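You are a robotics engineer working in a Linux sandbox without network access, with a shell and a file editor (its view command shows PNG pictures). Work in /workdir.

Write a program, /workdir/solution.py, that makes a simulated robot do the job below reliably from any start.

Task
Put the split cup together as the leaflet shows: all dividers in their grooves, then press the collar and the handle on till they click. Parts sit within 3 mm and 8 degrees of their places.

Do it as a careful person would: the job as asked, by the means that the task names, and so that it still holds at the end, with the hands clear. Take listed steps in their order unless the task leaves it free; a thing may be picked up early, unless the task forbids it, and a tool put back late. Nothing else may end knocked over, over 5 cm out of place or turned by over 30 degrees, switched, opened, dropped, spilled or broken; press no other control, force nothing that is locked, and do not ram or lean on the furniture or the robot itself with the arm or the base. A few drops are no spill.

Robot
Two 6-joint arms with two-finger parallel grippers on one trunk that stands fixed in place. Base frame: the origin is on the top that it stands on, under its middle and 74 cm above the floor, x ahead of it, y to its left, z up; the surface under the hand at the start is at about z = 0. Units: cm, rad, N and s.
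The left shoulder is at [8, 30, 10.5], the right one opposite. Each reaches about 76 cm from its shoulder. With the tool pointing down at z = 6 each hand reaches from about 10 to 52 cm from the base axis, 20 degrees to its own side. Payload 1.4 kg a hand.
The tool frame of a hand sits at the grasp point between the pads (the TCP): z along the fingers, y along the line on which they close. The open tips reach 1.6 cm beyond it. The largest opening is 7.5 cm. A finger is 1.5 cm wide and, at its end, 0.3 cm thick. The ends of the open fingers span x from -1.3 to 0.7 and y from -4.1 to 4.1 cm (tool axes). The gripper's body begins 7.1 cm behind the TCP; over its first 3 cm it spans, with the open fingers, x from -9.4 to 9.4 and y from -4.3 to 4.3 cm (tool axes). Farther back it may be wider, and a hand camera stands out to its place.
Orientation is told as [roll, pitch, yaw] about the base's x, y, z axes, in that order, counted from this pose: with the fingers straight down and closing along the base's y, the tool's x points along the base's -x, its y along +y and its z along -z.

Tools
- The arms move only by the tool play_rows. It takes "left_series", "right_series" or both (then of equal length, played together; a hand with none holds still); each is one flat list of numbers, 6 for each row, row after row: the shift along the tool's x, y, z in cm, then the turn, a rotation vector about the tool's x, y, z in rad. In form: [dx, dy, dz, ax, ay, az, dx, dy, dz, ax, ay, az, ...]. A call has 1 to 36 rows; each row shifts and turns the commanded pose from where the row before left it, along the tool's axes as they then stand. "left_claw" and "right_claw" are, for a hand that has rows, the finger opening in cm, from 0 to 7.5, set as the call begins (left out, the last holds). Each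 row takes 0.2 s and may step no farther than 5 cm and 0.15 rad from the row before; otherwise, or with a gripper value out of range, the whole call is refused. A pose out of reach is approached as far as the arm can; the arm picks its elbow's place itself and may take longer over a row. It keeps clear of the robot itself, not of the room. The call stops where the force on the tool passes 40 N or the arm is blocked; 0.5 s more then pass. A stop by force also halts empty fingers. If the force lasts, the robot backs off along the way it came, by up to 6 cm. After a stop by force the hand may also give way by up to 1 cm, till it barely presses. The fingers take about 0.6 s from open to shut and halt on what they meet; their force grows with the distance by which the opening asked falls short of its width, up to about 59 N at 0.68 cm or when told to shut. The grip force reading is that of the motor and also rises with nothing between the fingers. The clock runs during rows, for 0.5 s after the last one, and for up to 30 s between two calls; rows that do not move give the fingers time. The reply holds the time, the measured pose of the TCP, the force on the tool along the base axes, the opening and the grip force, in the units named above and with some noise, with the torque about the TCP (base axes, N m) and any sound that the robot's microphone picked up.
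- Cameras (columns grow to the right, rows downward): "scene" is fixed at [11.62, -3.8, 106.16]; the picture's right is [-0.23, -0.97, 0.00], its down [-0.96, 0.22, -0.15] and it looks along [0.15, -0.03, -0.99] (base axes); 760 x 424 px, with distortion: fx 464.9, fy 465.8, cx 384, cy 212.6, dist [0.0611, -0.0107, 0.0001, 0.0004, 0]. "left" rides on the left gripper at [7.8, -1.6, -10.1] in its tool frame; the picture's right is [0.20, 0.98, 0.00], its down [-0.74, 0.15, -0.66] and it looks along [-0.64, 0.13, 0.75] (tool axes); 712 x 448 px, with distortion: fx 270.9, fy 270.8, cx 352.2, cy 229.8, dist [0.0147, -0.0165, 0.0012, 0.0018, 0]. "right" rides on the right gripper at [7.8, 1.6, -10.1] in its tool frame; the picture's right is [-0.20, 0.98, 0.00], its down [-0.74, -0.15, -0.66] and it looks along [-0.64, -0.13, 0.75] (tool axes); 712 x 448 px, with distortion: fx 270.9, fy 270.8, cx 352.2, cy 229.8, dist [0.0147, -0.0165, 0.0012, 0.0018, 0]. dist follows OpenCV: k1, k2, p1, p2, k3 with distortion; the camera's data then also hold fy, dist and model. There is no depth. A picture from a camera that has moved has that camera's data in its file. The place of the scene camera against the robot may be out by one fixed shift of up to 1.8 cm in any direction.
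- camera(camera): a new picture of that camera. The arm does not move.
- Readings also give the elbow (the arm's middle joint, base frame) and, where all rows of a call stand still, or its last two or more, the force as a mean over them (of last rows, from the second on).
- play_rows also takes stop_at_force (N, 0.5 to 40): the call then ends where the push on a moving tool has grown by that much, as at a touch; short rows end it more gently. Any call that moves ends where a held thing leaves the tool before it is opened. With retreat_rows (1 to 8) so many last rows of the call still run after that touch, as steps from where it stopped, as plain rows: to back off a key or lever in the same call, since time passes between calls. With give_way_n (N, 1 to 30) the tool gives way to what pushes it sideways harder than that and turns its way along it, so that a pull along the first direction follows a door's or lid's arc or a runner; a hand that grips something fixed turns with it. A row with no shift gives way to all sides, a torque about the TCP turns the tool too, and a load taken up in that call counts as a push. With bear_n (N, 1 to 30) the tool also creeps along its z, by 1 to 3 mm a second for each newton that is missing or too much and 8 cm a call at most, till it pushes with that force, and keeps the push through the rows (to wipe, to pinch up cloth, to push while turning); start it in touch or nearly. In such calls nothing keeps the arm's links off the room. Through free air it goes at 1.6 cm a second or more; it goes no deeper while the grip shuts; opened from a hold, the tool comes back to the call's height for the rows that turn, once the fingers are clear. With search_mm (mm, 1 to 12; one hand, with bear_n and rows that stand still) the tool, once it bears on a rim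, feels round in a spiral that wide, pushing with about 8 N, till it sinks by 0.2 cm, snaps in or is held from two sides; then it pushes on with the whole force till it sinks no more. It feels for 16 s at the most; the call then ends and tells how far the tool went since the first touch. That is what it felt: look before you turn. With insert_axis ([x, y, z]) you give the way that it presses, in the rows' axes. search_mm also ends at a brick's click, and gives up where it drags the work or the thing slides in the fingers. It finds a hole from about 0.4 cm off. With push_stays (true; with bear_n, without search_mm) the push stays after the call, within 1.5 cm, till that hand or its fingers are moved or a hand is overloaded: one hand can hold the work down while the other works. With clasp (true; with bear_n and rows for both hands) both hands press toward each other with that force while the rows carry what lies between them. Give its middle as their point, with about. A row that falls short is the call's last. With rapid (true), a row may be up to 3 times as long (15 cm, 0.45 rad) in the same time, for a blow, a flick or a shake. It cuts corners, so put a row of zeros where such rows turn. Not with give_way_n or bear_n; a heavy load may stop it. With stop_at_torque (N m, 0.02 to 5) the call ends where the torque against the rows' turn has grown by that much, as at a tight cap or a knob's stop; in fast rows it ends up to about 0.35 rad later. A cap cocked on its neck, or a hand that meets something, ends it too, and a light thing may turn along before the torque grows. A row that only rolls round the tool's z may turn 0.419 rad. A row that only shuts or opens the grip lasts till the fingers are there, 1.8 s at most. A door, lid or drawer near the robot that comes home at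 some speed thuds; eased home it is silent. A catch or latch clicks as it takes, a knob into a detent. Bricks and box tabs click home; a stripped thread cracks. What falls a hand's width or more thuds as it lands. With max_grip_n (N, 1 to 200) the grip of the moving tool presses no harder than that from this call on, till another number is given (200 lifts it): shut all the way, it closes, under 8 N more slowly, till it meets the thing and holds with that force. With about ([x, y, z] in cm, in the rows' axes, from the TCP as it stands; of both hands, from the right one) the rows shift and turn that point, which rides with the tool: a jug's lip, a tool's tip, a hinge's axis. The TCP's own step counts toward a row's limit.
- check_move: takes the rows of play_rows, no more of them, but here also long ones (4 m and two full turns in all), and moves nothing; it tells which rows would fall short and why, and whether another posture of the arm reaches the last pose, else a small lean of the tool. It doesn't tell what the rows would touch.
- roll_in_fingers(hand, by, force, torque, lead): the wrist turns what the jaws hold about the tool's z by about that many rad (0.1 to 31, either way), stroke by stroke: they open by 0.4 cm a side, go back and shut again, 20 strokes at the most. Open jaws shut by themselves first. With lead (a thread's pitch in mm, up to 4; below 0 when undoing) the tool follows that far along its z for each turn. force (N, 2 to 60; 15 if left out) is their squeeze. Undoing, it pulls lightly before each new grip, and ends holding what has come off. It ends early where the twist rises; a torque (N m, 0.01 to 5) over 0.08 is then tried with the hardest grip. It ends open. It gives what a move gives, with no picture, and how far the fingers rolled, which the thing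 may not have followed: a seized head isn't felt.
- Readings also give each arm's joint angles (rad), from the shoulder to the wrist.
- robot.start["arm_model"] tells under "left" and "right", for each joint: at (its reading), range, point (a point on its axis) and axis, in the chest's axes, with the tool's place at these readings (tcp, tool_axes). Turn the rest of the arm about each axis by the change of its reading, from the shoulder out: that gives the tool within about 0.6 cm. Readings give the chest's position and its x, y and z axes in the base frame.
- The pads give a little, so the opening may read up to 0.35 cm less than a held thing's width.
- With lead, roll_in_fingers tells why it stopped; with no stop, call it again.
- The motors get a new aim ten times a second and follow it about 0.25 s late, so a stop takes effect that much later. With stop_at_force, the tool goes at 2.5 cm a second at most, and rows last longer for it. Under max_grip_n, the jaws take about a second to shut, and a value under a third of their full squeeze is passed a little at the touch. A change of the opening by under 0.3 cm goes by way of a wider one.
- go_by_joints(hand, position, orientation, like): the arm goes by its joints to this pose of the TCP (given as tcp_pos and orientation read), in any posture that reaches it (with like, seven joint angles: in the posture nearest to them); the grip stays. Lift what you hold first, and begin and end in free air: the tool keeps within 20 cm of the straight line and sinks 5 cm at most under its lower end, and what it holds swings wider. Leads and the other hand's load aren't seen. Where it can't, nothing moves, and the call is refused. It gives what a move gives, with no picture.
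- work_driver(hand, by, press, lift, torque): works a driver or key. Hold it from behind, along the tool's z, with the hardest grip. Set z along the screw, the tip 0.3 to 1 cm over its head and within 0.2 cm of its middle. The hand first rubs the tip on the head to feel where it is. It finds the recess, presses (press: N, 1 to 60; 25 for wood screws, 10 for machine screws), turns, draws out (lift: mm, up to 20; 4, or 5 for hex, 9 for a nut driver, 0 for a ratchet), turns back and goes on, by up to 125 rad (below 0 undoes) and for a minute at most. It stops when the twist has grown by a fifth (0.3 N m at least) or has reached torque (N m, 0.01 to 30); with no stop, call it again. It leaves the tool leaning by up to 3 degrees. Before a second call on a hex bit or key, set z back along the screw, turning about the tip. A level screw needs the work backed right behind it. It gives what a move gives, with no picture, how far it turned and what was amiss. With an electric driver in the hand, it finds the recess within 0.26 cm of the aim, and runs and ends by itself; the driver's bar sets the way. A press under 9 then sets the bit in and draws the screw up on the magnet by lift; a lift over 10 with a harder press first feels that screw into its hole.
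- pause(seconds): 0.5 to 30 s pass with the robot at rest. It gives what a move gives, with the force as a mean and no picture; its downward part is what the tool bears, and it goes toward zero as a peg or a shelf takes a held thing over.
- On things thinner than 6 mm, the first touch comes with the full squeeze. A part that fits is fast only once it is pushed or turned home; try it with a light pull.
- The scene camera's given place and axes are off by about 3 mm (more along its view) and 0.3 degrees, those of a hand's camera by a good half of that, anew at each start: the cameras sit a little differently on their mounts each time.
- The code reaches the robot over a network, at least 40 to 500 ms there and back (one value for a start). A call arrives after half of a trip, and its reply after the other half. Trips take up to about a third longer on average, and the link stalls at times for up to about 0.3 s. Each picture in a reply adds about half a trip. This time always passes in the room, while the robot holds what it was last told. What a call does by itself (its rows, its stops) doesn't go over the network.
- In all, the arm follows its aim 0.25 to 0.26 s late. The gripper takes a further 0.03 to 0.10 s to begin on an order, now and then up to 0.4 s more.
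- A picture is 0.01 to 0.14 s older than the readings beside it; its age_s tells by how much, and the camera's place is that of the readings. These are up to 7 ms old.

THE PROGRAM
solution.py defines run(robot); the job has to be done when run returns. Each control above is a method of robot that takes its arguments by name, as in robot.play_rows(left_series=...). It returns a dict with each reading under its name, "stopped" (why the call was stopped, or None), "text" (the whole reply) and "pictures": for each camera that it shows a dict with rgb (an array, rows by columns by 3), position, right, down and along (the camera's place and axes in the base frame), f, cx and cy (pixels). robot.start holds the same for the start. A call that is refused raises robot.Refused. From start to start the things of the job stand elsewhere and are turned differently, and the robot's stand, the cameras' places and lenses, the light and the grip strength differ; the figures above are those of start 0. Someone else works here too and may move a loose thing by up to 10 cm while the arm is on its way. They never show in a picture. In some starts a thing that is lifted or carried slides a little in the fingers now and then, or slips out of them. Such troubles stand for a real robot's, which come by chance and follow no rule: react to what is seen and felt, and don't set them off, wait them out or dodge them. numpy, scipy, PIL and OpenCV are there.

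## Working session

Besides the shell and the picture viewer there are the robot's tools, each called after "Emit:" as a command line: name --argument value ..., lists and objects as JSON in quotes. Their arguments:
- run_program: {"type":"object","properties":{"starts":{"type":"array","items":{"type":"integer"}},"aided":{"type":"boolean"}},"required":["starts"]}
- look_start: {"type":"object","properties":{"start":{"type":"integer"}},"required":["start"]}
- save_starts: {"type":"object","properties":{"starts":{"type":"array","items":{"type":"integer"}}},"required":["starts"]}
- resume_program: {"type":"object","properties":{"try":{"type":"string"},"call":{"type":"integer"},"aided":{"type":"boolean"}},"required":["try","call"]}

Start 0 reads:
time: 0.0
left_tcp_pos: [39.82, 29.68, 10.42]
left_orientation: [-0.005, 0.018, 0.0]
left_wrist_force: [0.4, -0.4, -0.4]
left_ft_torque: [-0.01, -0.03, -0.01]
left_opening: 7.47
left_grip_force: 0.0
left_joint angles: [0.007, 0.449, 0.0, 1.36, 1.351, 1.566, 0.007]
left_elbow: [19.57, 29.77, 34.47]
right_tcp_pos: [39.78, -29.71, 11.77]
right_orientation: [0.004, 0.035, -0.002]
right_wrist_force: [0.3, 1.6, -0.1]
right_ft_torque: [0.01, -0.04, 0.0]
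right_opening: 7.51
right_grip_force: 0.1
right_joint angles: [0.007, 0.464, 0.0, 1.285, 1.426, 1.567, 0.009]
right_elbow: [19.92, -29.88, 34.23]
chest position: [-0.01, 0.0, 10.48]
chest axes: [[1.0, 0.0, 0.0], [0.0, 1.0, 0.0], [0.0, 0.0, 1.0]]
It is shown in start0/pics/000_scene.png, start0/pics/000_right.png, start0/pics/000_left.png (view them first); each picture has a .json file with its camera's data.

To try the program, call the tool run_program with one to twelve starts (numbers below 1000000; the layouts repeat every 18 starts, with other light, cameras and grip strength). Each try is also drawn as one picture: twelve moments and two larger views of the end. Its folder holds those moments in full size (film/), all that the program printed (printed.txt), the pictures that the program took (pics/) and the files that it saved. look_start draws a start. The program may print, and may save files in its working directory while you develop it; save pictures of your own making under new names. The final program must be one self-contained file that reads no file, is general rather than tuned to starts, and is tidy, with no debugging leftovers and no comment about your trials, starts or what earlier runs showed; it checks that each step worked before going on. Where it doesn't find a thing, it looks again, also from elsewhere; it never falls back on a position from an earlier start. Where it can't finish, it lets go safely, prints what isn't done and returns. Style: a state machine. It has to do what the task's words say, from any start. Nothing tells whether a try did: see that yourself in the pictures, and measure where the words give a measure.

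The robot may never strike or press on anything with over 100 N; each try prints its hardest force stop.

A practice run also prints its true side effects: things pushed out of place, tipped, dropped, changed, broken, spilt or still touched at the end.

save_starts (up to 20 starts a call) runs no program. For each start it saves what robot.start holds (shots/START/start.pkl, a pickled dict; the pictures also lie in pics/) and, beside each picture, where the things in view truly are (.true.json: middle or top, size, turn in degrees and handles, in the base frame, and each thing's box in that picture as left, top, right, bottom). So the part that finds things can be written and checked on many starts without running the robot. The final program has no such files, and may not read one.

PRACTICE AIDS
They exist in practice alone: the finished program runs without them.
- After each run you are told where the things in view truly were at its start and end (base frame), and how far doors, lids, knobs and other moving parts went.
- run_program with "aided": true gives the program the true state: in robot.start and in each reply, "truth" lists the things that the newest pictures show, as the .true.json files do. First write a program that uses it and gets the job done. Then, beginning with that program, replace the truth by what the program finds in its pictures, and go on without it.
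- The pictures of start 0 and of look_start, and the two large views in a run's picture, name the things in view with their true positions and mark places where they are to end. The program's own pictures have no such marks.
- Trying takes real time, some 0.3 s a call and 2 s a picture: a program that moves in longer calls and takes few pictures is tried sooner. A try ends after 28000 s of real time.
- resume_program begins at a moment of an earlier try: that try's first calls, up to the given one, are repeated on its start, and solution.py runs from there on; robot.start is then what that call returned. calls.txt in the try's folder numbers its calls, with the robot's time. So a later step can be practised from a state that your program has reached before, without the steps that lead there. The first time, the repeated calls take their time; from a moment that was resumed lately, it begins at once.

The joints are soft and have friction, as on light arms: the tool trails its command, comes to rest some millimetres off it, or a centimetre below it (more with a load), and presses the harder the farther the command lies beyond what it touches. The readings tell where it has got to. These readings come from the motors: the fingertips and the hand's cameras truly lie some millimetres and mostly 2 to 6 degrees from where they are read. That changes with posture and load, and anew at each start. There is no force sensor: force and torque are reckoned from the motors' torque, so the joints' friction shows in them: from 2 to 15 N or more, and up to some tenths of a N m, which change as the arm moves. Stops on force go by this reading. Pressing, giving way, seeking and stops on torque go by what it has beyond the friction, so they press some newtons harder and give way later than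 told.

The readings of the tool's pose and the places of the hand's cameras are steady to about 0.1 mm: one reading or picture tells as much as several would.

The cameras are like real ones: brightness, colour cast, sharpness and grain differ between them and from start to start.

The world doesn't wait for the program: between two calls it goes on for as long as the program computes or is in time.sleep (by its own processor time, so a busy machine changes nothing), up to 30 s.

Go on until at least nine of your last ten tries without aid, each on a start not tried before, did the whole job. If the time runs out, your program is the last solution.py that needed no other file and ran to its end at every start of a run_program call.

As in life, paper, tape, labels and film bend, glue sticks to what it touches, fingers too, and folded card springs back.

```bash
cd /workdir; ls -laR . | head -50; cat start0/pics/*.json; nproc; free -g; python3 -V
```

```text
.:
total 16
drwxr-xr-x  4 agent agent 4096 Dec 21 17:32 .
drwxr-xr-x 22 root  root  4096 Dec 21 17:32 ..
drwxr-xr-x  2 agent agent 4096 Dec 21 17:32 pics
drwxr-xr-x  3 agent agent 4096 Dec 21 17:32 start0

./pics:
total 8
drwxr-xr-x 2 agent agent 4096 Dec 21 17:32 .
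drwxr-xr-x 4 agent agent 4096 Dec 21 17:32 ..

./start0:
total 12
drwxr-xr-x 3 agent agent 4096 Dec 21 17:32 .
drwxr-xr-x 4 agent agent 4096 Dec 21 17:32 ..
drwxr-xr-x 2 agent agent 4096 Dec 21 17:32 pics

./start0/pics:
total 1132
drwxr-xr-x 2 agent agent   4096 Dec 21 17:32 .
drwxr-xr-x 3 agent agent   4096 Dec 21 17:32 ..
-rw-r--r-- 1 agent agent    273 Jan  1  1970 000_left.json
-rw-r--r-- 1 agent agent 363012 Jan  1  1970 000_left.png
-rw-r--r-- 1 agent agent    274 Jan  1  1970 000_right.json
-rw-r--r-- 1 agent agent 351949 Jan  1  1970 000_right.png
-rw-r--r-- 1 agent agent    271 Jan  1  1970 000_scene.json
-rw-r--r-- 1 agent agent 418686 Jan  1  1970 000_scene.png
{"position": [32.23, 28.09, 20.57], "right": [-0.2029, 0.9792, 0.0024], "down": [0.7517, 0.1542, 0.6412], "along": [0.6275, 0.1319, -0.7674], "f": 270.9, "cx": 352.2, "cy": 229.8, "fy": 270.8, "dist": [0.0147, -0.0165, 0.0012, 0.0018, 0], "model": "radial", "age_s": 0.018}{"position": [32.32, -28.05, 22.1], "right": [0.2057, 0.9786, -0.0013], "down": [0.762, -0.1594, 0.6277], "along": [0.6141, -0.1302, -0.7785], "f": 270.9, "cx": 352.2, "cy": 229.8, "fy": 270.8, "dist": [0.0147, -0.0165, 0.0012, 0.0018, 0], "model": "radial", "age_s": 0.051}{"position": [11.62, -3.8, 106.16], "right": [-0.2256, -0.9742, 0.0], "down": [-0.9626, 0.2229, -0.154], "along": [0.15, -0.0347, -0.9881], "f": 464.9, "cx": 384.0, "cy": 212.6, "fy": 465.8, "dist": [0.0611, -0.0107, 0.0001, 0.0004, 0], "model": "radial", "age_s": 0.111}2
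               total        used        free      shared  buff/cache   available
Mem:               3           0           3           0           0           3
Swap:              0           0           0
Python 3.13.15
```

View /workdir/start0/pics/000_scene.png

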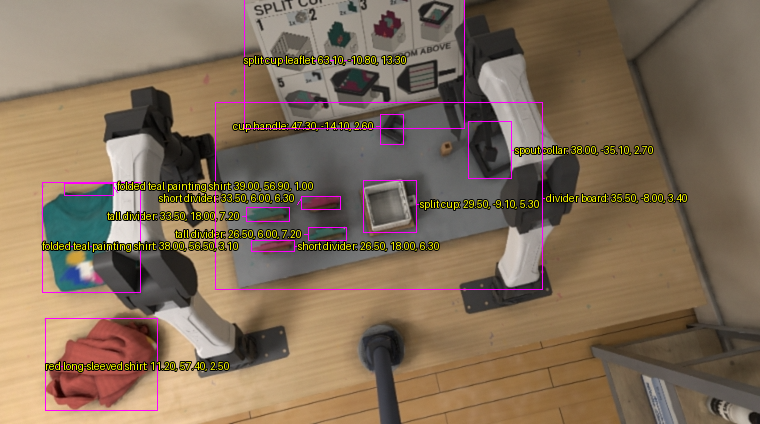

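View /workdir/start0/pics/000_right.png

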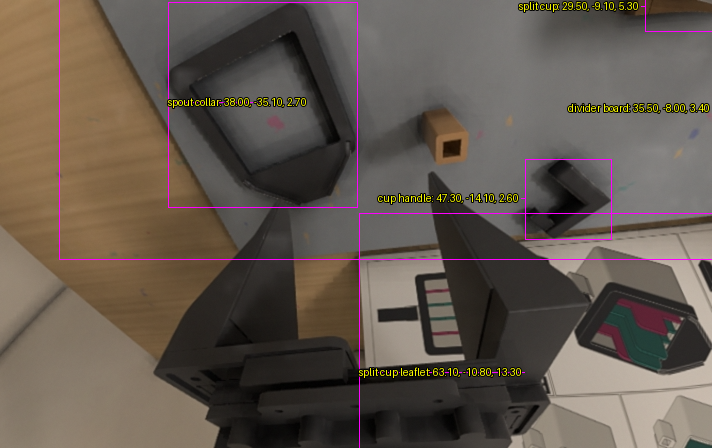

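View /workdir/start0/pics/000_left.png

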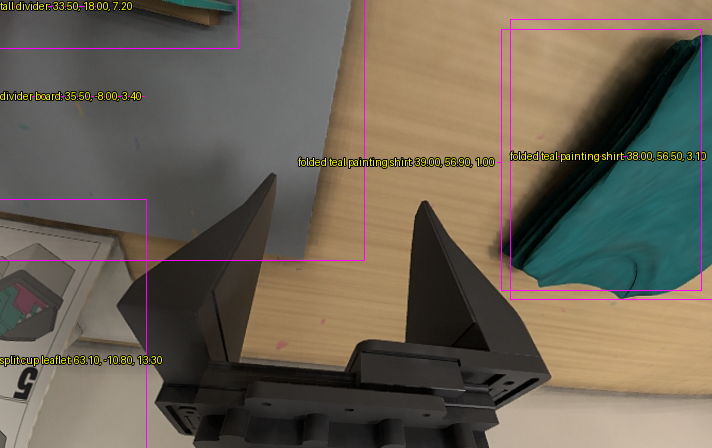

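Emit:
save_starts --starts '[0,1,2,3,4,5,6,7,8,9,10,11,12,13,14,15,16,17]'

```text
shots/0: start.pkl, pics/000_scene.true.json, pics/000_right.true.json, pics/000_left.true.json
shots/1: start.pkl, pics/000_scene.true.json, pics/000_right.true.json, pics/000_left.true.json
shots/2: start.pkl, pics/000_scene.true.json, pics/000_right.true.json, pics/000_left.true.json
shots/3: start.pkl, pics/000_scene.true.json, pics/000_right.true.json, pics/000_left.true.json
shots/4: start.pkl, pics/000_scene.true.json, pics/000_right.true.json, pics/000_left.true.json
shots/5: start.pkl, pics/000_scene.true.json, pics/000_right.true.json, pics/000_left.true.json
shots/6: start.pkl, pics/000_scene.true.json, pics/000_right.true.json, pics/000_left.true.json
shots/7: start.pkl, pics/000_scene.true.json, pics/000_right.true.json, pics/000_left.true.json
shots/8: start.pkl, pics/000_scene.true.json, pics/000_right.true.json, pics/000_left.true.json
shots/9: start.pkl, pics/000_scene.true.json, pics/000_right.true.json, pics/000_left.true.json
shots/10: start.pkl, pics/000_scene.true.json, pics/000_right.true.json, pics/000_left.true.json
shots/11: start.pkl, pics/000_scene.true.json, pics/000_right.true.json, pics/000_left.true.json
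shots/12: start.pkl, pics/000_scene.true.json, pics/000_right.true.json, pics/000_left.true.json
shots/13: start.pkl, pics/000_scene.true.json, pics/000_right.true.json, pics/000_left.true.json
shots/14: start.pkl, pics/000_scene.true.json, pics/000_right.true.json, pics/000_left.true.json
shots/15: start.pkl, pics/000_scene.true.json, pics/000_right.true.json, pics/000_left.true.json
shots/16: start.pkl, pics/000_scene.true.json, pics/000_right.true.json, pics/000_left.true.json
shots/17: start.pkl, pics/000_scene.true.json, pics/000_right.true.json, pics/000_left.true.json
```

```bash
cd /workdir; ls -R shots/0; cat shots/0/pics/000_scene.true.json; echo; python3 -c "
import pickle
d=pickle.load(open('shots/0/start.pkl','rb'))
for k,v in d.items():
    if k=='pictures':
        for kk,vv in v.items(): print(kk,{a:(b if a!='rgb' else b.shape) for a,b in vv.items()})
    else: print(k,v)
"; pip list 2>/dev/null
```

```text
shots/0:
pics
start.pkl

shots/0/pics:
000_left.json
000_left.png
000_left.true.json
000_right.json
000_right.png
000_right.true.json
000_scene.json
000_scene.png
000_scene.true.json
{"time_s": 0.0, "things": [{"name": "tall divider", "centre": [26.5, 6.0, 7.2], "size": [7.9, 0.3, 10.8], "yaw": -90.0, "tilt": 0, "foot_top_z": [1.8, 12.6], "box": [308, 227, 346, 240]}, {"name": "tall divider", "centre": [33.5, 18.0, 7.2], "size": [7.9, 0.3, 10.8], "yaw": -90.0, "tilt": 0, "foot_top_z": [1.8, 12.6], "box": [246, 207, 289, 221]}, {"name": "short divider", "centre": [26.5, 18.0, 6.3], "size": [7.9, 0.3, 9.0], "yaw": -90.0, "tilt": 0, "foot_top_z": [1.8, 10.8], "box": [251, 240, 294, 251]}, {"name": "short divider", "centre": [33.5, 6.0, 6.3], "size": [7.9, 0.3, 9.0], "yaw": -90.0, "tilt": 0, "foot_top_z": [1.8, 10.8], "box": [301, 196, 340, 209]}, {"name":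 "spout collar", "centre": [38.0, -35.1, 2.7], "size": [12.0, 9.7, 1.8], "yaw": -168.0, "tilt": 0, "foot_top_z": [1.8, 3.6], "box": [468, 121, 511, 178]}, {"name": "cup handle", "centre": [47.3, -14.1, 2.6], "size": [5.0, 1.6, 5.5], "yaw": 137.0, "tilt": 90, "foot_top_z": [1.8, 3.4], "box": [380, 114, 403, 144]}, {"name": "split cup", "centre": [29.5, -9.1, 5.3], "size": [10.7, 9.0, 7.0], "yaw": -90.0, "tilt": 0, "foot_top_z": [1.8, 8.8], "box": [363, 180, 416, 232]}, {"name": "divider board", "centre": [35.5, -8.0, 3.4], "size": [72.0, 32.0, 6.8], "yaw": -90.0, "tilt": 0, "foot_top_z": [0.0, 6.8], "box": [215, 102, 542, 289]}, {"name": "folded teal painting shirt", "centre": [38.0, 56.5, 3.1], "size": [18.9, 22.9, 2.1], "yaw": -89.0, "tilt": 0, "foot_top_z": [2.1, 4.2], "box": [42, 182, 140, 292]}, {"name": "folded teal painting shirt", "centre": [39.0, 56.9, 1.0], "size": [18.9, 22.9, 2.1], "yaw": -91.0, "tilt": 0, "foot_top_z": [-0.2, 2.2], "box": [64, 183, 113, 195]}, {"name": "split cup leaflet", "centre": [63.1, -10.8, 13.3], "size": [42.0, 19.3, 26.5], "yaw": -90.0, "tilt": 0, "foot_top_z": [0.0, 26.5], "box": [244, -2, 464, 128]}, {"name": "red long-sleeved shirt", "centre": [11.2, 57.4, 2.5], "corners": [[2.9, 64.8, 2.0], [11.1, 46.5, 3.2], [19.6, 55.6, 4.3], [12.2, 69.6, 0.3]], "top_z": 7.8, "box": [45, 318, 157, 410]}]}
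stopped None
text time: 0.0
left_tcp_pos: [39.82, 29.68, 10.42]
left_orientation: [-0.005, 0.018, 0.0]
left_wrist_force: [0.4, -0.4, -0.4]
left_ft_torque: [-0.01, -0.03, -0.01]
left_opening: 7.47
left_grip_force: 0.0
left_joint angles: [0.007, 0.449, 0.0, 1.36, 1.351, 1.566, 0.007]
left_elbow: [19.57, 29.77, 34.47]
right_tcp_pos: [39.78, -29.71, 11.77]
right_orientation: [0.004, 0.035, -0.002]
right_wrist_force: [0.3, 1.6, -0.1]
right_ft_torque: [0.01, -0.04, 0.0]
right_opening: 7.51
right_grip_force: 0.1
right_joint angles: [0.007, 0.464, 0.0, 1.285, 1.426, 1.567, 0.009]
right_elbow: [19.92, -29.88, 34.23]
chest position: [-0.01, 0.0, 10.48]
chest axes: [[1.0, 0.0, 0.0], [0.0, 1.0, 0.0], [0.0, 0.0, 1.0]]
time 0.0
left_tcp_pos [39.82, 29.68, 10.42]
left_orientation [-0.005, 0.018, 0.0]
left_wrist_force [0.4, -0.4, -0.4]
left_ft_torque [-0.01, -0.03, -0.01]
left_opening 7.47
left_grip_force 0.0
left_joint angles [0.007, 0.449, 0.0, 1.36, 1.351, 1.566, 0.007]
left_elbow [19.57, 29.77, 34.47]
right_tcp_pos [39.78, -29.71, 11.77]
right_orientation [0.004, 0.035, -0.002]
right_wrist_force [0.3, 1.6, -0.1]
right_ft_torque [0.01, -0.04, 0.0]
right_opening 7.51
right_grip_force 0.1
right_joint angles [0.007, 0.464, 0.0, 1.285, 1.426, 1.567, 0.009]
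right_elbow [19.92, -29.88, 34.23]
chest position [-0.01, 0.0, 10.48]
chest axes [[1.0, 0.0, 0.0], [0.0, 1.0, 0.0], [0.0, 0.0, 1.0]]
scene {'position': array([ 11.62,  -3.8 , 106.16]), 'right': array([-0.2256, -0.9742,  0.    ]), 'down': array([-0.9626,  0.2229, -0.154 ]), 'along': array([ 0.15  , -0.0347, -0.9881]), 'f': 464.9, 'cx': 384.0, 'cy': 212.6, 'fy': 465.8, 'dist': array([ 0.0611, -0.0107,  0.0001,  0.0004,  0.    ]), 'model': 'radial', 'age_s': 0.111, 'rgb': (424, 760, 3)}
right {'position': array([ 32.32, -28.05,  22.1 ]), 'right': array([ 0.2057,  0.9786, -0.0013]), 'down': array([ 0.762 , -0.1594,  0.6277]), 'along': array([ 0.6141, -0.1302, -0.7785]), 'f': 270.9, 'cx': 352.2, 'cy': 229.8, 'fy': 270.8, 'dist': array([ 0.0147, -0.0165,  0.0012,  0.0018,  0.    ]), 'model': 'radial', 'age_s': 0.051, 'rgb': (448, 712, 3)}
left {'position': array([32.23, 28.09, 20.57]), 'right': array([-0.2029,  0.9792,  0.0024]), 'down': array([0.7517, 0.1542, 0.6412]), 'along': array([ 0.6275,  0.1319, -0.7674]), 'f': 270.9, 'cx': 352.2, 'cy': 229.8, 'fy': 270.8, 'dist': array([ 0.0147, -0.0165,  0.0012,  0.0018,  0.    ]), 'model': 'radial', 'age_s': 0.018, 'rgb': (448, 712, 3)}
arm_model {'left': {'at': [0.00646, 0.4482, 0.0, 1.35996, 1.35158, 1.56608, 0.00716], 'range': [[-2.58309, 3.01942], [-1.53589, 2.05949], [0.0, 0.0], [0.03491, 3.05433], [-1.53589, 1.53589], [0.03491, 3.10669], [-2.05949, 2.05949]], 'point': [[6.0, 30.0, -4.09], [8.0, 29.98, 0.0], [8.0, 29.98, 0.0], [19.44, 29.91, 23.8], [44.66, 29.75, 23.87], [48.48, 29.73, 16.4], [44.47, 29.74, 12.94]], 'axis': [[0.0, 0.0, -1.0], [0.0064, 1.0, 0.0], [0.0, 0.0, 0.0], [0.0064, 1.0, 0.0], [0.0064, 1.0, 0.0], [0.9998, -0.0064, -0.018], [0.018, 0.0046, 0.9998]], 'slides': [False, False, False, False, False, False, False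], 'tcp': [39.83, 29.67, -0.08], 'tool_axes': [[-0.9998, -0.0008, 0.018], [-0.0009, 1.0, -0.0045], [-0.018, -0.0046, -0.9998]]}, 'right': {'at': [0.00611, 0.46496, 0.0, 1.28509, 1.42628, 1.56678, 0.00838], 'range': [[-2.58309, 3.01942], [-1.53589, 2.05949], [0.0, 0.0], [0.03491, 3.05433], [-1.53589, 1.53589], [0.03491, 3.10669], [-2.05949, 2.05949]], 'point': [[6.0, -30.0, -4.09], [8.0, -29.99, 0.0], [8.0, -29.99, 0.0], [19.84, -29.91, 23.6], [45.01, -29.76, 25.14], [48.71, -29.74, 17.6], [44.64, -29.75, 14.21]], 'axis': [[0.0, 0.0, 1.0], [-0.0062, 1.0, 0.0], [0.0, 0.0, 0.0], [-0.0062, 1.0, 0.0], [-0.0062, 1.0, 0.0], [-0.9994, -0.0061, 0.0347], [-0.0347, 0.0038, -0.9994]], 'slides': [False, False, False, False, False, False, False], 'tcp': [39.78, -29.69, 1.27], 'tool_axes': [[-0.9994, 0.0022, 0.0347], [0.0024, 1.0, 0.0037], [-0.0347, 0.0038, -0.9994]]}}
```

View /tmp/m0.png

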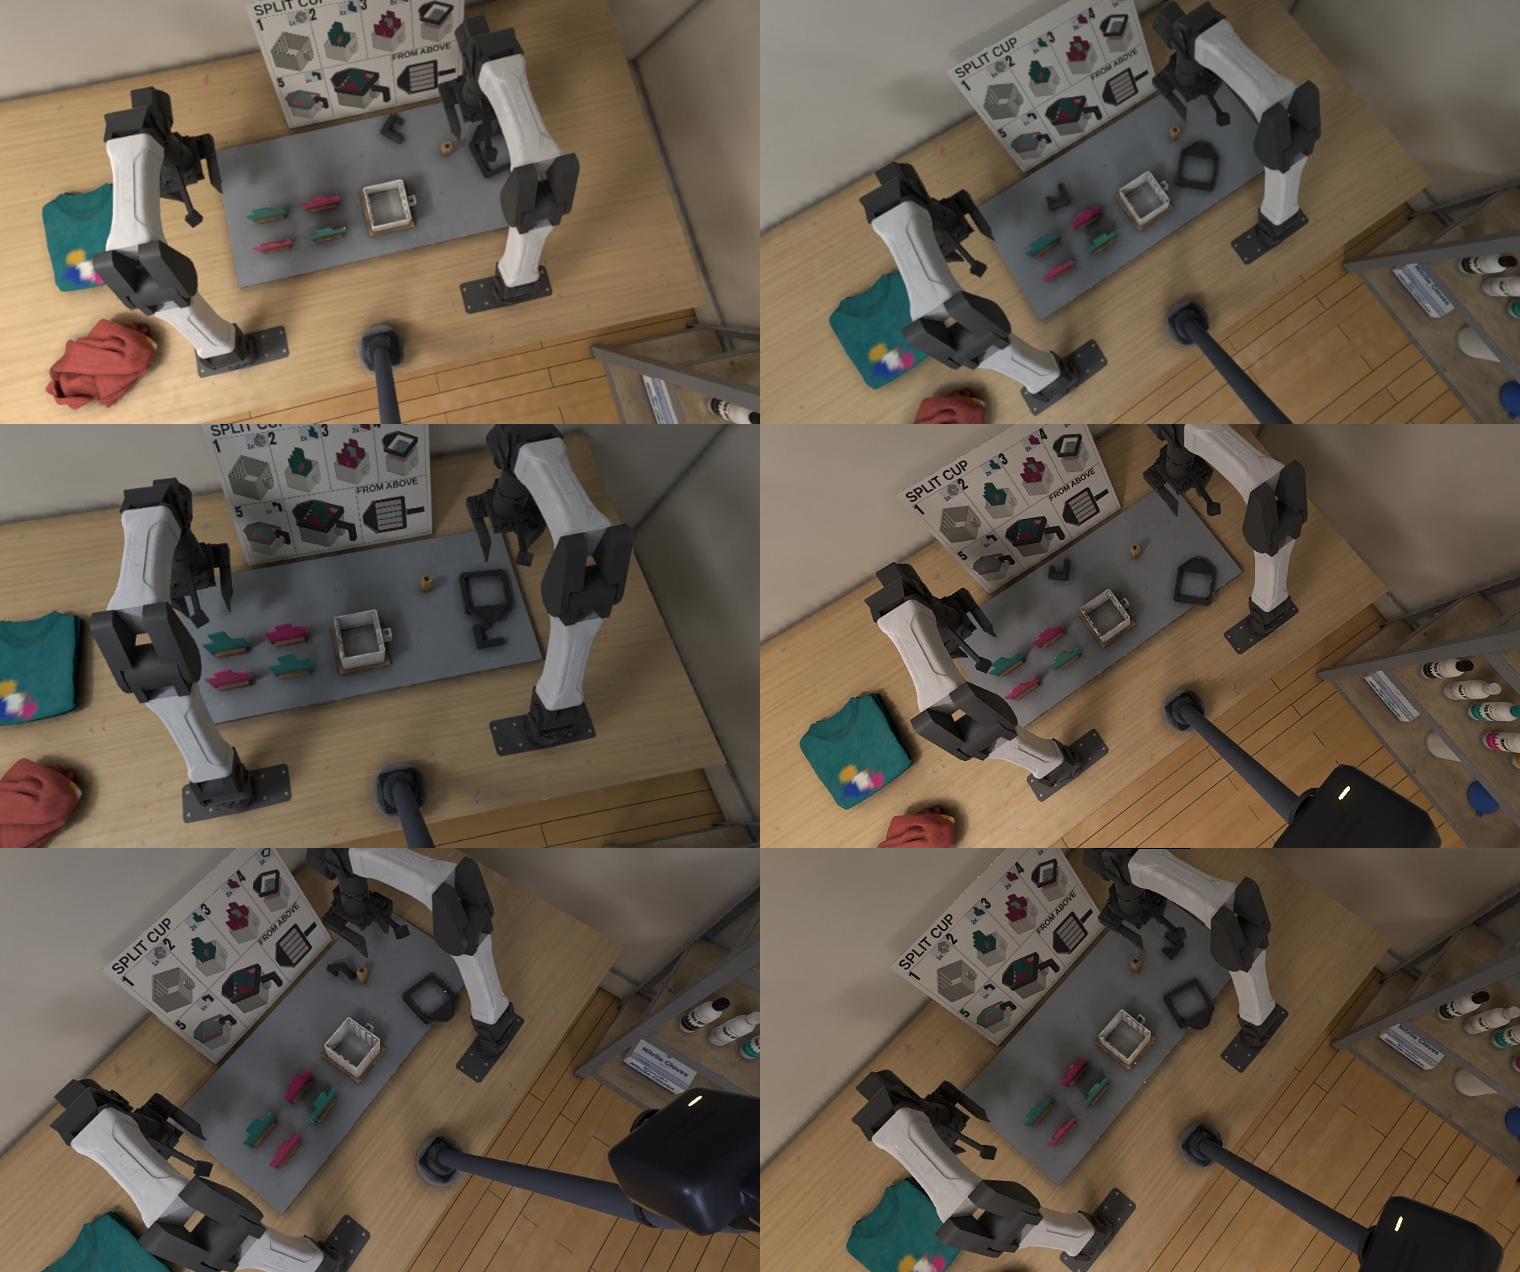

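View /tmp/m1.png

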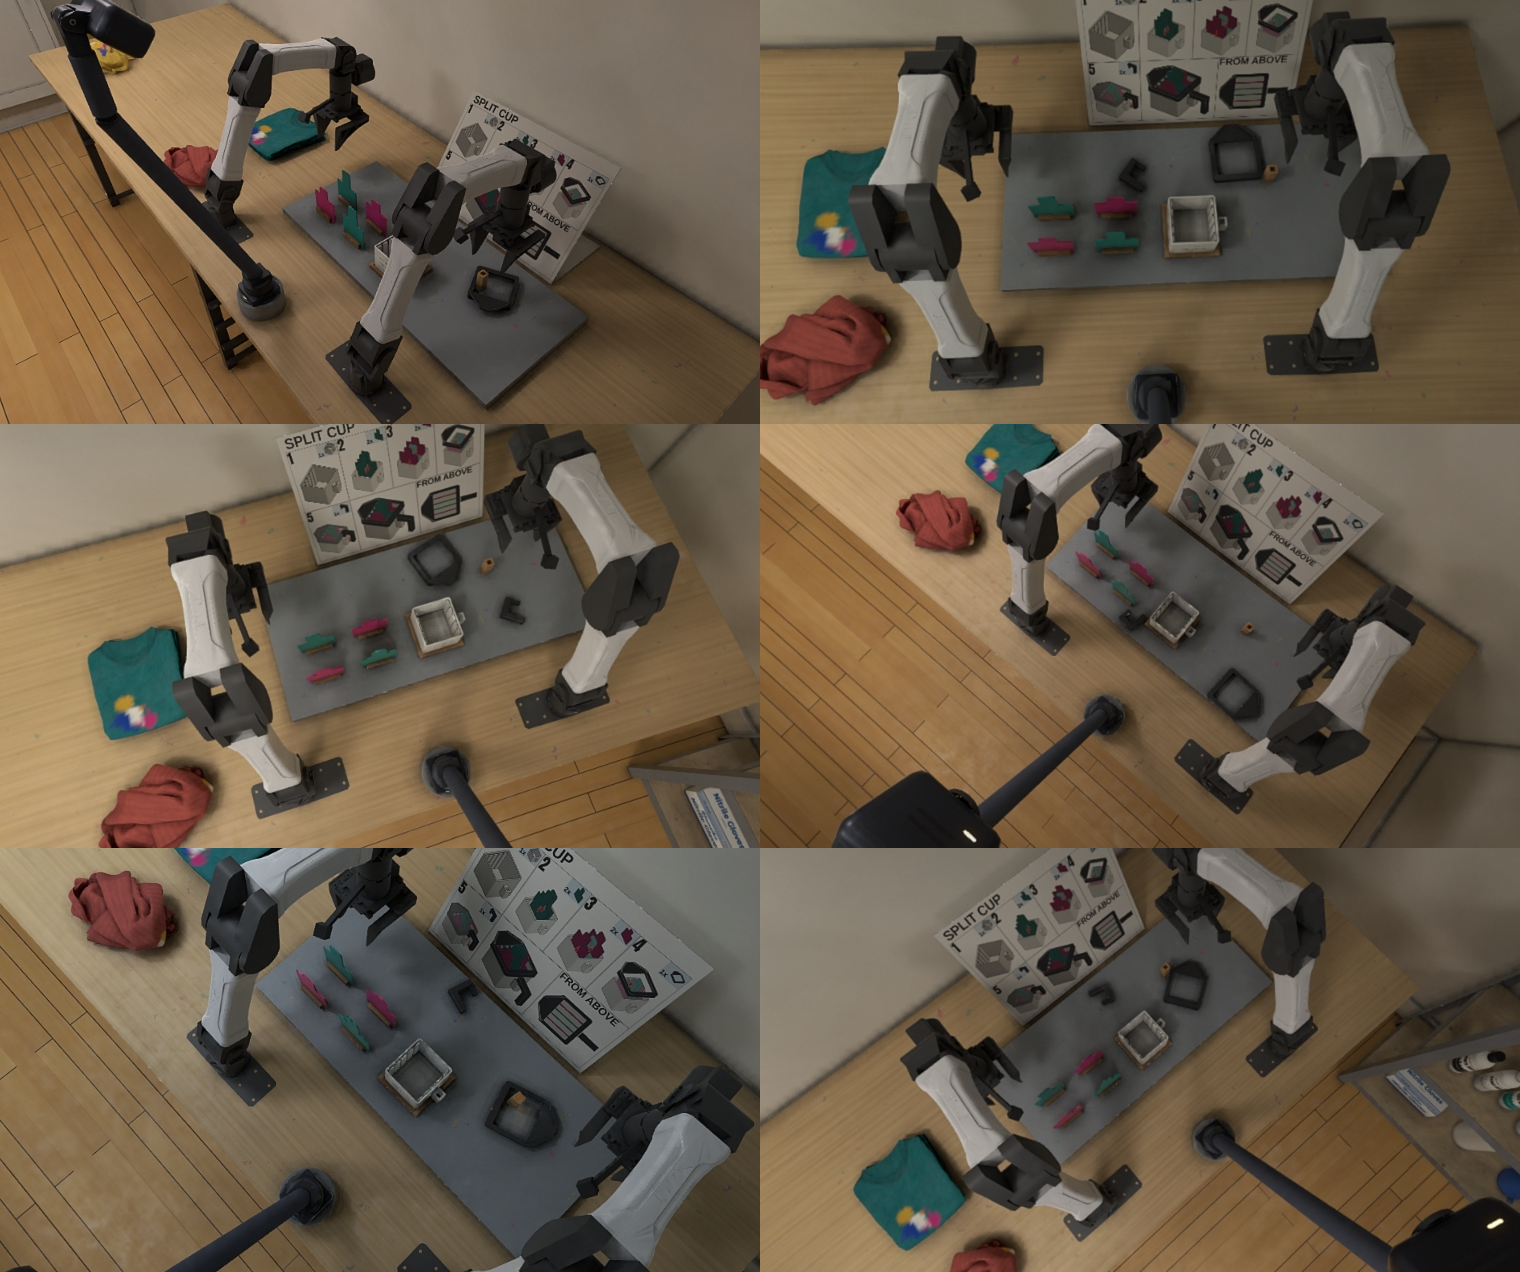

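View /tmp/m2.png

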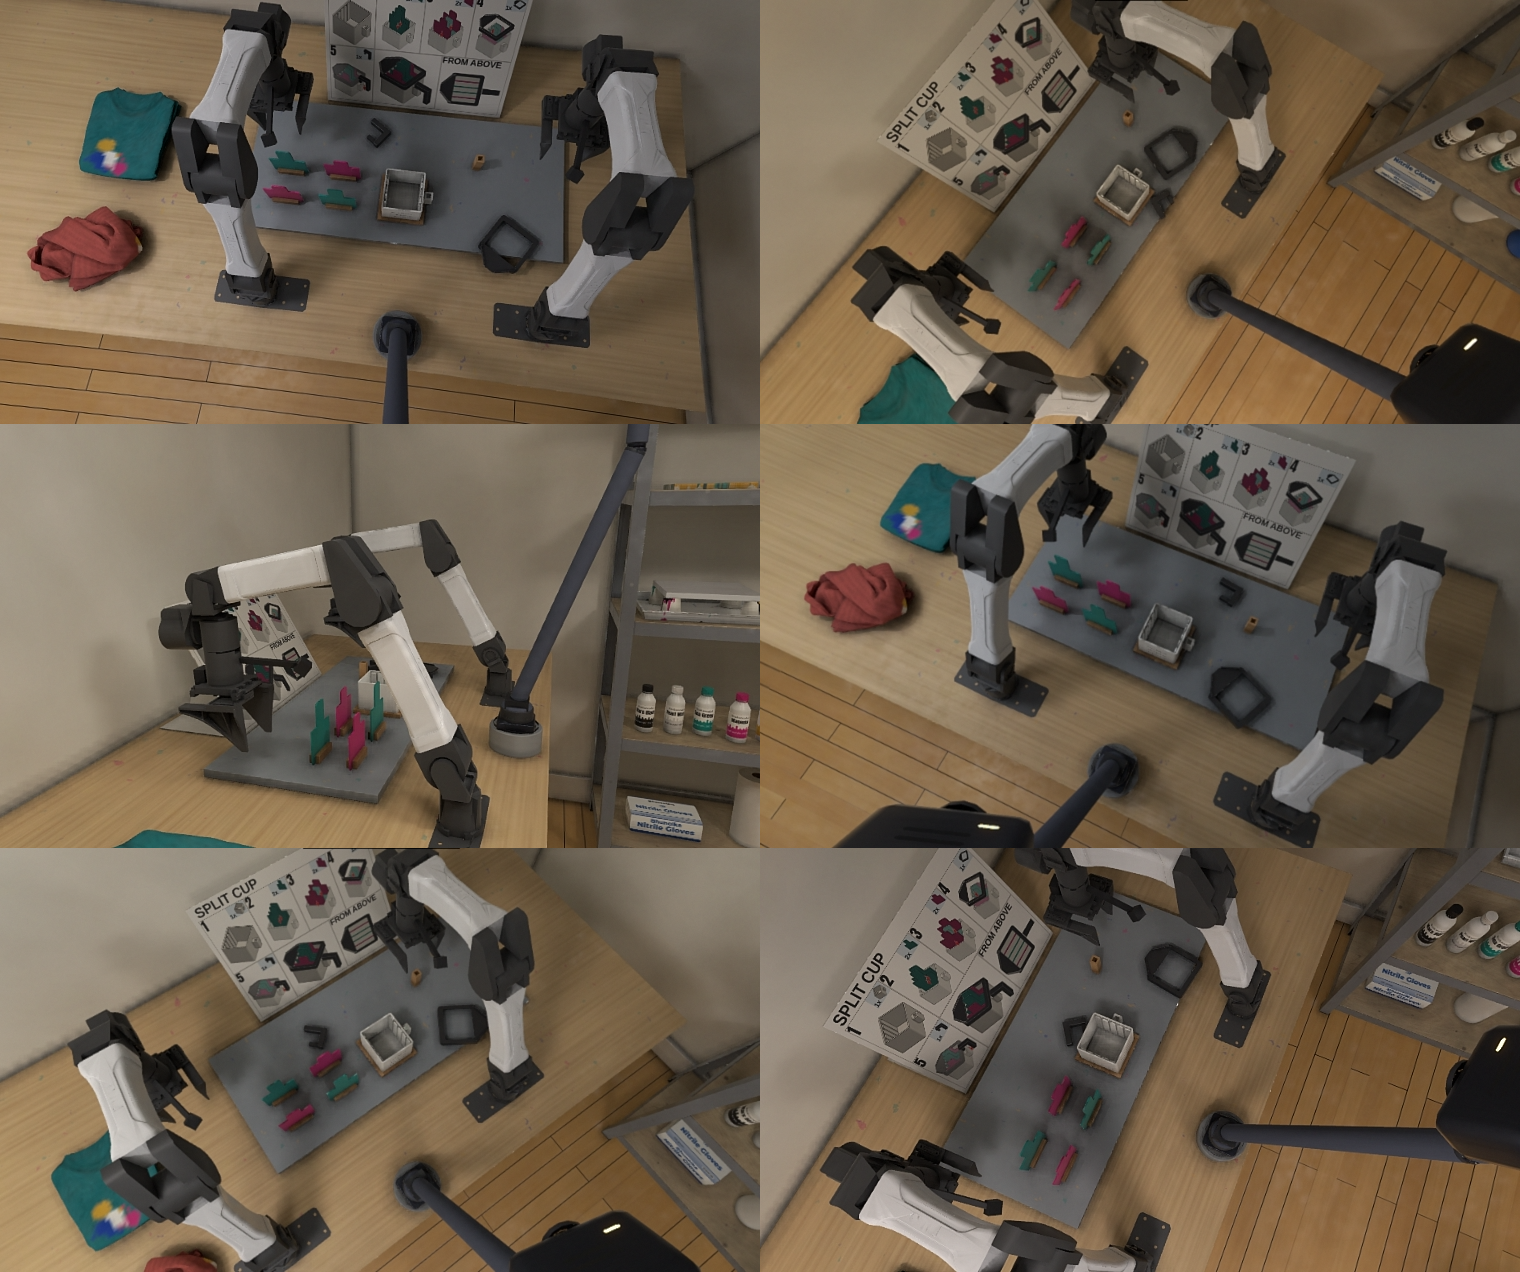

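```bash
mkdir -p /workdir/dev && cd /workdir && cat > dev/base.py <<'EOF'
import numpy as np, cv2, pickle
from scipy.spatial.transform import Rotation as Rot
R0 = np.diag([-1.0, 1.0, -1.0])
def rpy(o):
    return Rot.from_euler('xyz', o).as_matrix() @ R0
def pose(p, R):
    T = np.eye(4); T[:3, :3] = R; T[:3, 3] = p; return T
class Arm:
    def __init__(s, robot, side):
        s.r, s.side = robot, side
        s.last = robot.start
        s.cmd = s.read()
    def read(s):
        return pose(s.last[s.side + '_tcp_pos'], rpy(s.last[s.side + '_orientation']))
    def rows(s, a, b, step=3.0, turn=0.12):
        rv = Rot.from_matrix(a[:3, :3].T @ b[:3, :3]).as_rotvec()
        n = max(1, int(np.ceil(max(np.linalg.norm(b[:3, 3] - a[:3, 3]) / step, np.linalg.norm(rv) / turn))))
        out = []; R = a[:3, :3]
        for i in range(n):
            out.append(list(R.T @ (b[:3, 3] - a[:3, 3]) / n) + list(rv / n))
            R = R @ Rot.from_rotvec(rv / n).as_matrix()
        return out
    def go(s, T, claw=None, hold=0, step=3.0, turn=0.12, **kw):
        rows = s.rows(s.cmd, T, step, turn) + [[0] * 6] * hold
        for i in range(0, len(rows), 36):
            a = {s.side + '_series': [float(x) for r in rows[i:i + 36] for x in r]}
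            if claw is not None: a[s.side + '_claw'] = claw
            s.last = s.r.play_rows(**a, **kw)
        s.cmd = T.copy()
        return s.last
EOF
cat dev/base.py > solution.py; cat >> solution.py <<'EOF'
def run(robot):
    L, R = Arm(robot, 'left'), Arm(robot, 'right')
    log = []
    def shot(a, p, o, name):
        r = a.go(pose(p, rpy(o)), hold=2)
        print(name, p, o); print(r['text']); print(list(r['pictures']))
        c = robot.camera(camera=a.side)
        log.append((name, c))
        cv2.imwrite(name + '.png', c['pictures'][a.side]['rgb'][:, :, ::-1])
    print(robot.start.keys())
    R.go(pose([40, -30, 20], rpy([0, 0, 0])))
    shot(R, [42, -16, 22], [0, -0.3, 0], 'leaf1')
    shot(R, [44, -18, 14], [0, -0.3, 0], 'leaf2')
    shot(R, [44, -4, 16], [0, -0.3, 0], 'leaf3')
    shot(R, [46, -18, 24], [0, -0.3, 0], 'leaf4')
    shot(R, [46, -4, 24], [0, -0.3, 0], 'leaf5')
    shot(R, [30, -9, 16], [0, 0, 0], 'cup1')
    shot(R, [34, -9, 13], [0, 0, 0], 'cup2')
    shot(R, [30, -9, 14], [0, 0, 1.57], 'cup3')
    shot(R, [30, -13, 13], [0, 0, 1.57], 'cup4')
    R.go(pose([36, -30, 20], rpy([0, 0, 0])))
    L.go(pose([40, 30, 20], rpy([0, 0, 0])))
    shot(L, [30, 12, 18], [0, 0, 0], 'div1')
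    shot(L, [24, 12, 16], [0, 0, 0], 'div2')
    shot(L, [26.5, 6, 16], [0, 0, -1.57], 'div3')
    shot(L, [29.5, -9, 16], [0, 0, -1.57], 'cup5')
    pickle.dump(log, open('log.pkl', 'wb'))
EOF
```

```text
(no output)
```

Emit:
run_program --starts '[0]' --aided true

```text
start 0: the program ran to its end; ended at 35 s after 29 calls; force stops 0; side effects: none; picture: runs/002_start0/film.png
truly, at the start (base frame, cm): tall divider middle [26.5, 6.0, 7.2], turned -90.0 degrees; tall divider middle [33.5, 18.0, 7.2], turned -90.0 degrees; short divider middle [26.5, 18.0, 6.3], turned -90.0 degrees; short divider middle [33.5, 6.0, 6.3], turned -90.0 degrees; spout collar middle [38.0, -35.1, 2.7], turned -168.0 degrees; cup handle middle [47.3, -14.1, 2.6], turned 137.0 degrees; split cup middle [29.5, -9.1, 5.3], turned -90.0 degrees; divider board middle [35.5, -8.0, 3.4], turned -90.0 degrees; folded teal painting shirt middle [38.0, 56.5, 3.1], turned -89.0 degrees; folded teal painting shirt middle [39.0, 56.9, 1.0], turned -91.0 degrees; split cup leaflet middle [63.1, -10.8, 13.3], turned -90.0 degrees; red long-sleeved shirt middle [11.2, 57.4, 2.5]
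truly, at the end (base frame, cm): tall divider middle [26.3, 6.0, 7.2], turned -90.0 degrees; tall divider middle [33.5, 18.1, 7.2], turned -90.0 degrees; short divider middle [26.5, 18.0, 6.3], turned -90.0 degrees; short divider middle [33.5, 6.0, 6.3], turned -90.0 degrees; spout collar middle [38.0, -35.1, 2.7], turned -168.0 degrees; cup handle middle [47.3, -14.1, 2.6], turned 137.0 degrees; split cup middle [29.5, -9.1, 5.3], turned -90.0 degrees; divider board middle [35.5, -8.0, 3.4], turned -90.0 degrees; split cup leaflet middle [63.1, -10.8, 13.3], turned -90.0 degrees
 2.36]
left_ft_torque: [0.02, 0.06, -0.2]
left_opening: 7.46
left_grip_force: 0.2
left_joint angles: [0.668, 0.063, 0.0, 1.801, 1.197, 1.599, 0.66]
left_elbow: [9.01, 27.79, 36.94]
right_tcp_pos: [35.63, -39.03, 14.47]
right_orientation: [0.003, 0.007, 0.002]
right_wrist_force: [-1.2, 0.6, -0.8]
right_mean force: [-1.06, 0.68, -1.05]
right_ft_torque: [-0.02, -0.01, 0.0]
right_opening: 7.51
right_grip_force: 0.0
right_joint angles: [-0.258, 0.321, 0.0, 1.374, 1.454, 1.569, -0.262]
right_elbow: [15.97, -32.37, 35.66]
left joints allow a turn about the tool's z of: [2.967, -1.396]
chest position: [-0.01, 0.0, 10.48]
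chest axes: [[1.0, 0.0, 0.0], [0.0, 1.0, 0.0], [0.0, 0.0, 1.0]]
[]
div3 [26.5, 6, 16] [0, 0, -1.57]
time: 33.4
left_tcp_pos: [29.19, 6.05, 11.88]
left_orientation: [0.114, -0.011, -1.566]
left_wrist_force: [6.2, 1.7, 2.7]
left_mean force: [6.84, 2.01, 2.67]
left_ft_torque: [-0.14, 0.3, -0.02]
left_opening: 7.44
left_grip_force: 0.0
left_joint angles: [0.923, 0.29, 0.0, 1.518, 1.257, 1.655, -0.646]
left_elbow: [11.6, 22.62, 35.74]
right_tcp_pos: [35.63, -39.02, 14.49]
right_orientation: [0.003, 0.007, 0.002]
right_wrist_force: [-1.5, 1.1, -1.2]
right_mean force: [-1.5, 0.62, -0.81]
right_ft_torque: [-0.02, 0.0, 0.0]
right_opening: 7.51
right_grip_force: 0.0
right_joint angles: [-0.26, 0.321, 0.0, 1.374, 1.454, 1.569, -0.262]
right_elbow: [16.0, -32.64, 35.68]
left joints allow a turn about the tool's z of: [1.396, -2.793]
chest position: [-0.01, 0.0, 10.48]
chest axes: [[1.0, 0.0, 0.0], [0.0, 1.0, 0.0], [0.0, 0.0, 1.0]]
[]
cup5 [29.5, -9, 16] [0, 0, -1.57]
time: 35.2
left_tcp_pos: [29.06, -5.05, 10.98]
left_orientation: [0.032, -0.04, -1.576]
left_wrist_force: [-1.9, 3.8, -2.6]
left_ft_torque: [-0.2, -0.18, 0.02]
left_opening: 7.5
left_grip_force: 0.2
left_joint angles: [1.045, 0.74, 0.0, 0.866, 1.487, 1.578, -0.531]
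left_elbow: [16.21, 12.89, 30.14]
left hand out of reach, approached as far as the arm can: row 5 (row 5: joint 4 at its end (1 is at the shoulder); short by 2.5 cm and 0.0 rad)
right_tcp_pos: [35.63, -39.02, 14.49]
right_orientation: [0.003, 0.007, 0.002]
right_wrist_force: [-1.1, 1.1, -1.4]
right_ft_torque: [-0.04, 0.0, 0.05]
right_opening: 7.51
right_grip_force: 0.2
right_joint angles: [-0.26, 0.321, 0.0, 1.372, 1.454, 1.569, -0.262]
right_elbow: [16.0, -32.64, 35.68]
left joints allow a turn about the tool's z of: [1.571, -0.175]
chest position: [-0.01, 0.0, 10.48]
chest axes: [[1.0, 0.0, 0.0], [0.0, 1.0, 0.0], [0.0, 0.0, 1.0]]
[]
```

```bash
cd /workdir/runs/002_start0; ls . pics film; cat calls.txt | cut -c1-200 | head -40; grep -E "^(leaf|cup|div)|tcp_pos|orient|reach|allow" printed.txt | head -120
```

```text
.:
calls.txt
cup1.png
cup2.png
cup3.png
cup4.png
cup5.png
div1.png
div2.png
div3.png
film
film.png
leaf1.png
leaf2.png
leaf3.png
leaf4.png
leaf5.png
log.pkl
pics
printed.txt
solution.py

film:
00_0s.png
01_7s.png
02_7s.png
03_13s.png
04_19s.png
05_19s.png
06_24s.png
07_24s.png
08_29s.png
09_35s.png
10_35s.png
11_35s.png

pics:
000_left.json
000_left.png
000_right.json
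000_right.png
000_scene.json
000_scene.png
003_right.json
003_right.png
005_right.json
005_right.png
008_right.json
008_right.png
010_right.json
010_right.png
012_right.json
012_right.png
015_right.json
015_right.png
017_right.json
017_right.png
020_right.json
020_right.png
022_right.json
022_right.png
027_left.json
027_left.png
030_left.json
030_left.png
032_left.json
032_left.png
035_left.json
035_left.png
1 1.0 s play_rows
2 3.0 s play_rows
3 3.1 s camera
4 4.9 s play_rows
5 5.0 s camera
6 7.0 s play_rows
7 7.1 s camera
8 9.4 s play_rows
9 9.5 s camera
10 10.6 s play_rows
11 10.7 s camera
12 13.2 s play_rows
13 13.3 s camera
14 14.8 s play_rows
15 14.9 s camera
16 18.8 s play_rows
17 18.9 s camera
18 20.4 s play_rows
19 20.5 s camera
20 24.0 s play_rows
21 25.2 s play_rows
22 27.6 s play_rows
23 27.7 s camera
24 29.4 s play_rows
25 29.5 s camera
26 33.4 s play_rows
27 33.5 s camera
28 35.2 s play_rows
29 35.3 s camera
dict_keys(['stopped', 'text', 'time', 'left_tcp_pos', 'left_orientation', 'left_wrist_force', 'left_ft_torque', 'left_opening', 'left_grip_force', 'left_joint angles', 'left_elbow', 'right_tcp_pos', 'right_orientation', 'right_wrist_force', 'right_ft_torque', 'right_opening', 'right_grip_force', 'right_joint angles', 'right_elbow', 'chest position', 'chest axes', 'truth', 'pictures', 'arm_model'])
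leaf1 [42, -16, 22] [0, -0.3, 0]
left_tcp_pos: [39.83, 29.66, 10.42]
left_orientation: [-0.005, 0.018, 0.0]
right_tcp_pos: [41.57, -15.74, 16.59]
right_orientation: [-0.002, -0.269, 0.005]
right joints allow a turn about the tool's z of: [1.745, -2.443]
leaf2 [44, -18, 14] [0, -0.3, 0]
left_tcp_pos: [39.83, 29.66, 10.42]
left_orientation: [-0.005, 0.018, 0.0]
right_tcp_pos: [43.71, -17.8, 9.16]
right_orientation: [0.002, -0.29, -0.002]
right joints allow a turn about the tool's z of: [1.745, -2.443]
leaf3 [44, -4, 16] [0, -0.3, 0]
left_tcp_pos: [39.83, 29.66, 10.42]
left_orientation: [-0.005, 0.018, 0.0]
right_tcp_pos: [43.53, -3.91, 10.66]
right_orientation: [0.009, -0.281, 0.0]
right joints allow a turn about the tool's z of: [1.396, -2.793]
leaf4 [46, -18, 24] [0, -0.3, 0]
left_tcp_pos: [39.83, 29.65, 10.42]
left_orientation: [-0.005, 0.018, 0.0]
right_tcp_pos: [45.82, -17.66, 18.38]
right_orientation: [-0.003, -0.281, -0.004]
right joints allow a turn about the tool's z of: [1.745, -2.443]
leaf5 [46, -4, 24] [0, -0.3, 0]
left_tcp_pos: [39.83, 29.67, 10.42]
left_orientation: [-0.005, 0.018, 0.0]
right_tcp_pos: [45.82, -13.07, 18.55]
right_orientation: [0.012, -0.297, -0.002]
right hand out of reach, approached as far as the arm can: row 2 (row 2: joint 4 at its end (1 is at the shoulder); short by 1.0 cm and 0.0 rad)
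right joints allow a turn about the tool's z of: [1.571, -2.443]
cup1 [30, -9, 16] [0, 0, 0]
left_tcp_pos: [39.83, 29.66, 10.42]
left_orientation: [-0.005, 0.018, 0.0]
right_tcp_pos: [29.51, -18.18, 10.65]
right_orientation: [0.0, 0.019, 0.0]
right joints allow a turn about the tool's z of: [1.745, -2.618]
cup2 [34, -9, 13] [0, 0, 0]
left_tcp_pos: [39.83, 29.66, 10.42]
left_orientation: [-0.005, 0.018, 0.0]
right_tcp_pos: [33.42, -18.23, 7.74]
right_orientation: [0.002, 0.016, -0.002]
right joints allow a turn about the tool's z of: [1.745, -2.443]
cup3 [30, -9, 14] [0, 0, 1.57]
left_tcp_pos: [39.83, 29.66, 10.42]
left_orientation: [-0.005, 0.018, 0.0]
right_tcp_pos: [29.83, -18.09, 8.7]
right_orientation: [0.017, -0.003, 1.564]
right joints allow a turn about the tool's z of: [3.316, -1.047]
cup4 [30, -13, 13] [0, 0, 1.57]
left_tcp_pos: [39.83, 29.66, 10.42]
left_orientation: [-0.005, 0.018, 0.0]
right_tcp_pos: [29.55, -21.97, 7.65]
right_orientation: [0.023, 0.0, 1.569]
right joints allow a turn about the tool's z of: [3.316, -0.873]
div1 [30, 12, 18] [0, 0, 0]
left_tcp_pos: [30.16, 11.96, 12.92]
left_orientation: [0.002, 0.011, -0.002]
right_tcp_pos: [35.63, -39.03, 14.47]
right_orientation: [0.003, 0.007, 0.002]
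left joints allow a turn about the tool's z of: [2.793, -1.396]
div2 [24, 12, 16] [0, 0, 0]
left_tcp_pos: [26.06, 11.3, 11.25]
left_orientation: [-0.028, -0.08, -0.005]
right_tcp_pos: [35.63, -39.03, 14.47]
right_orientation: [0.003, 0.007, 0.002]
left joints allow a turn about the tool's z of: [2.967, -1.396]
div3 [26.5, 6, 16] [0, 0, -1.57]
left_tcp_pos: [29.19, 6.05, 11.88]
left_orientation: [0.114, -0.011, -1.566]
right_tcp_pos: [35.63, -39.02, 14.49]
right_orientation: [0.003, 0.007, 0.002]
left joints allow a turn about the tool's z of: [1.396, -2.793]
cup5 [29.5, -9, 16] [0, 0, -1.57]
left_tcp_pos: [29.06, -5.05, 10.98]
left_orientation: [0.032, -0.04, -1.576]
left hand out of reach, approached as far as the arm can: row 5 (row 5: joint 4 at its end (1 is at the shoulder); short by 2.5 cm and 0.0 rad)
right_tcp_pos: [35.63, -39.02, 14.49]
right_orientation: [0.003, 0.007, 0.002]
left joints allow a turn about the tool's z of: [1.571, -0.175]
```

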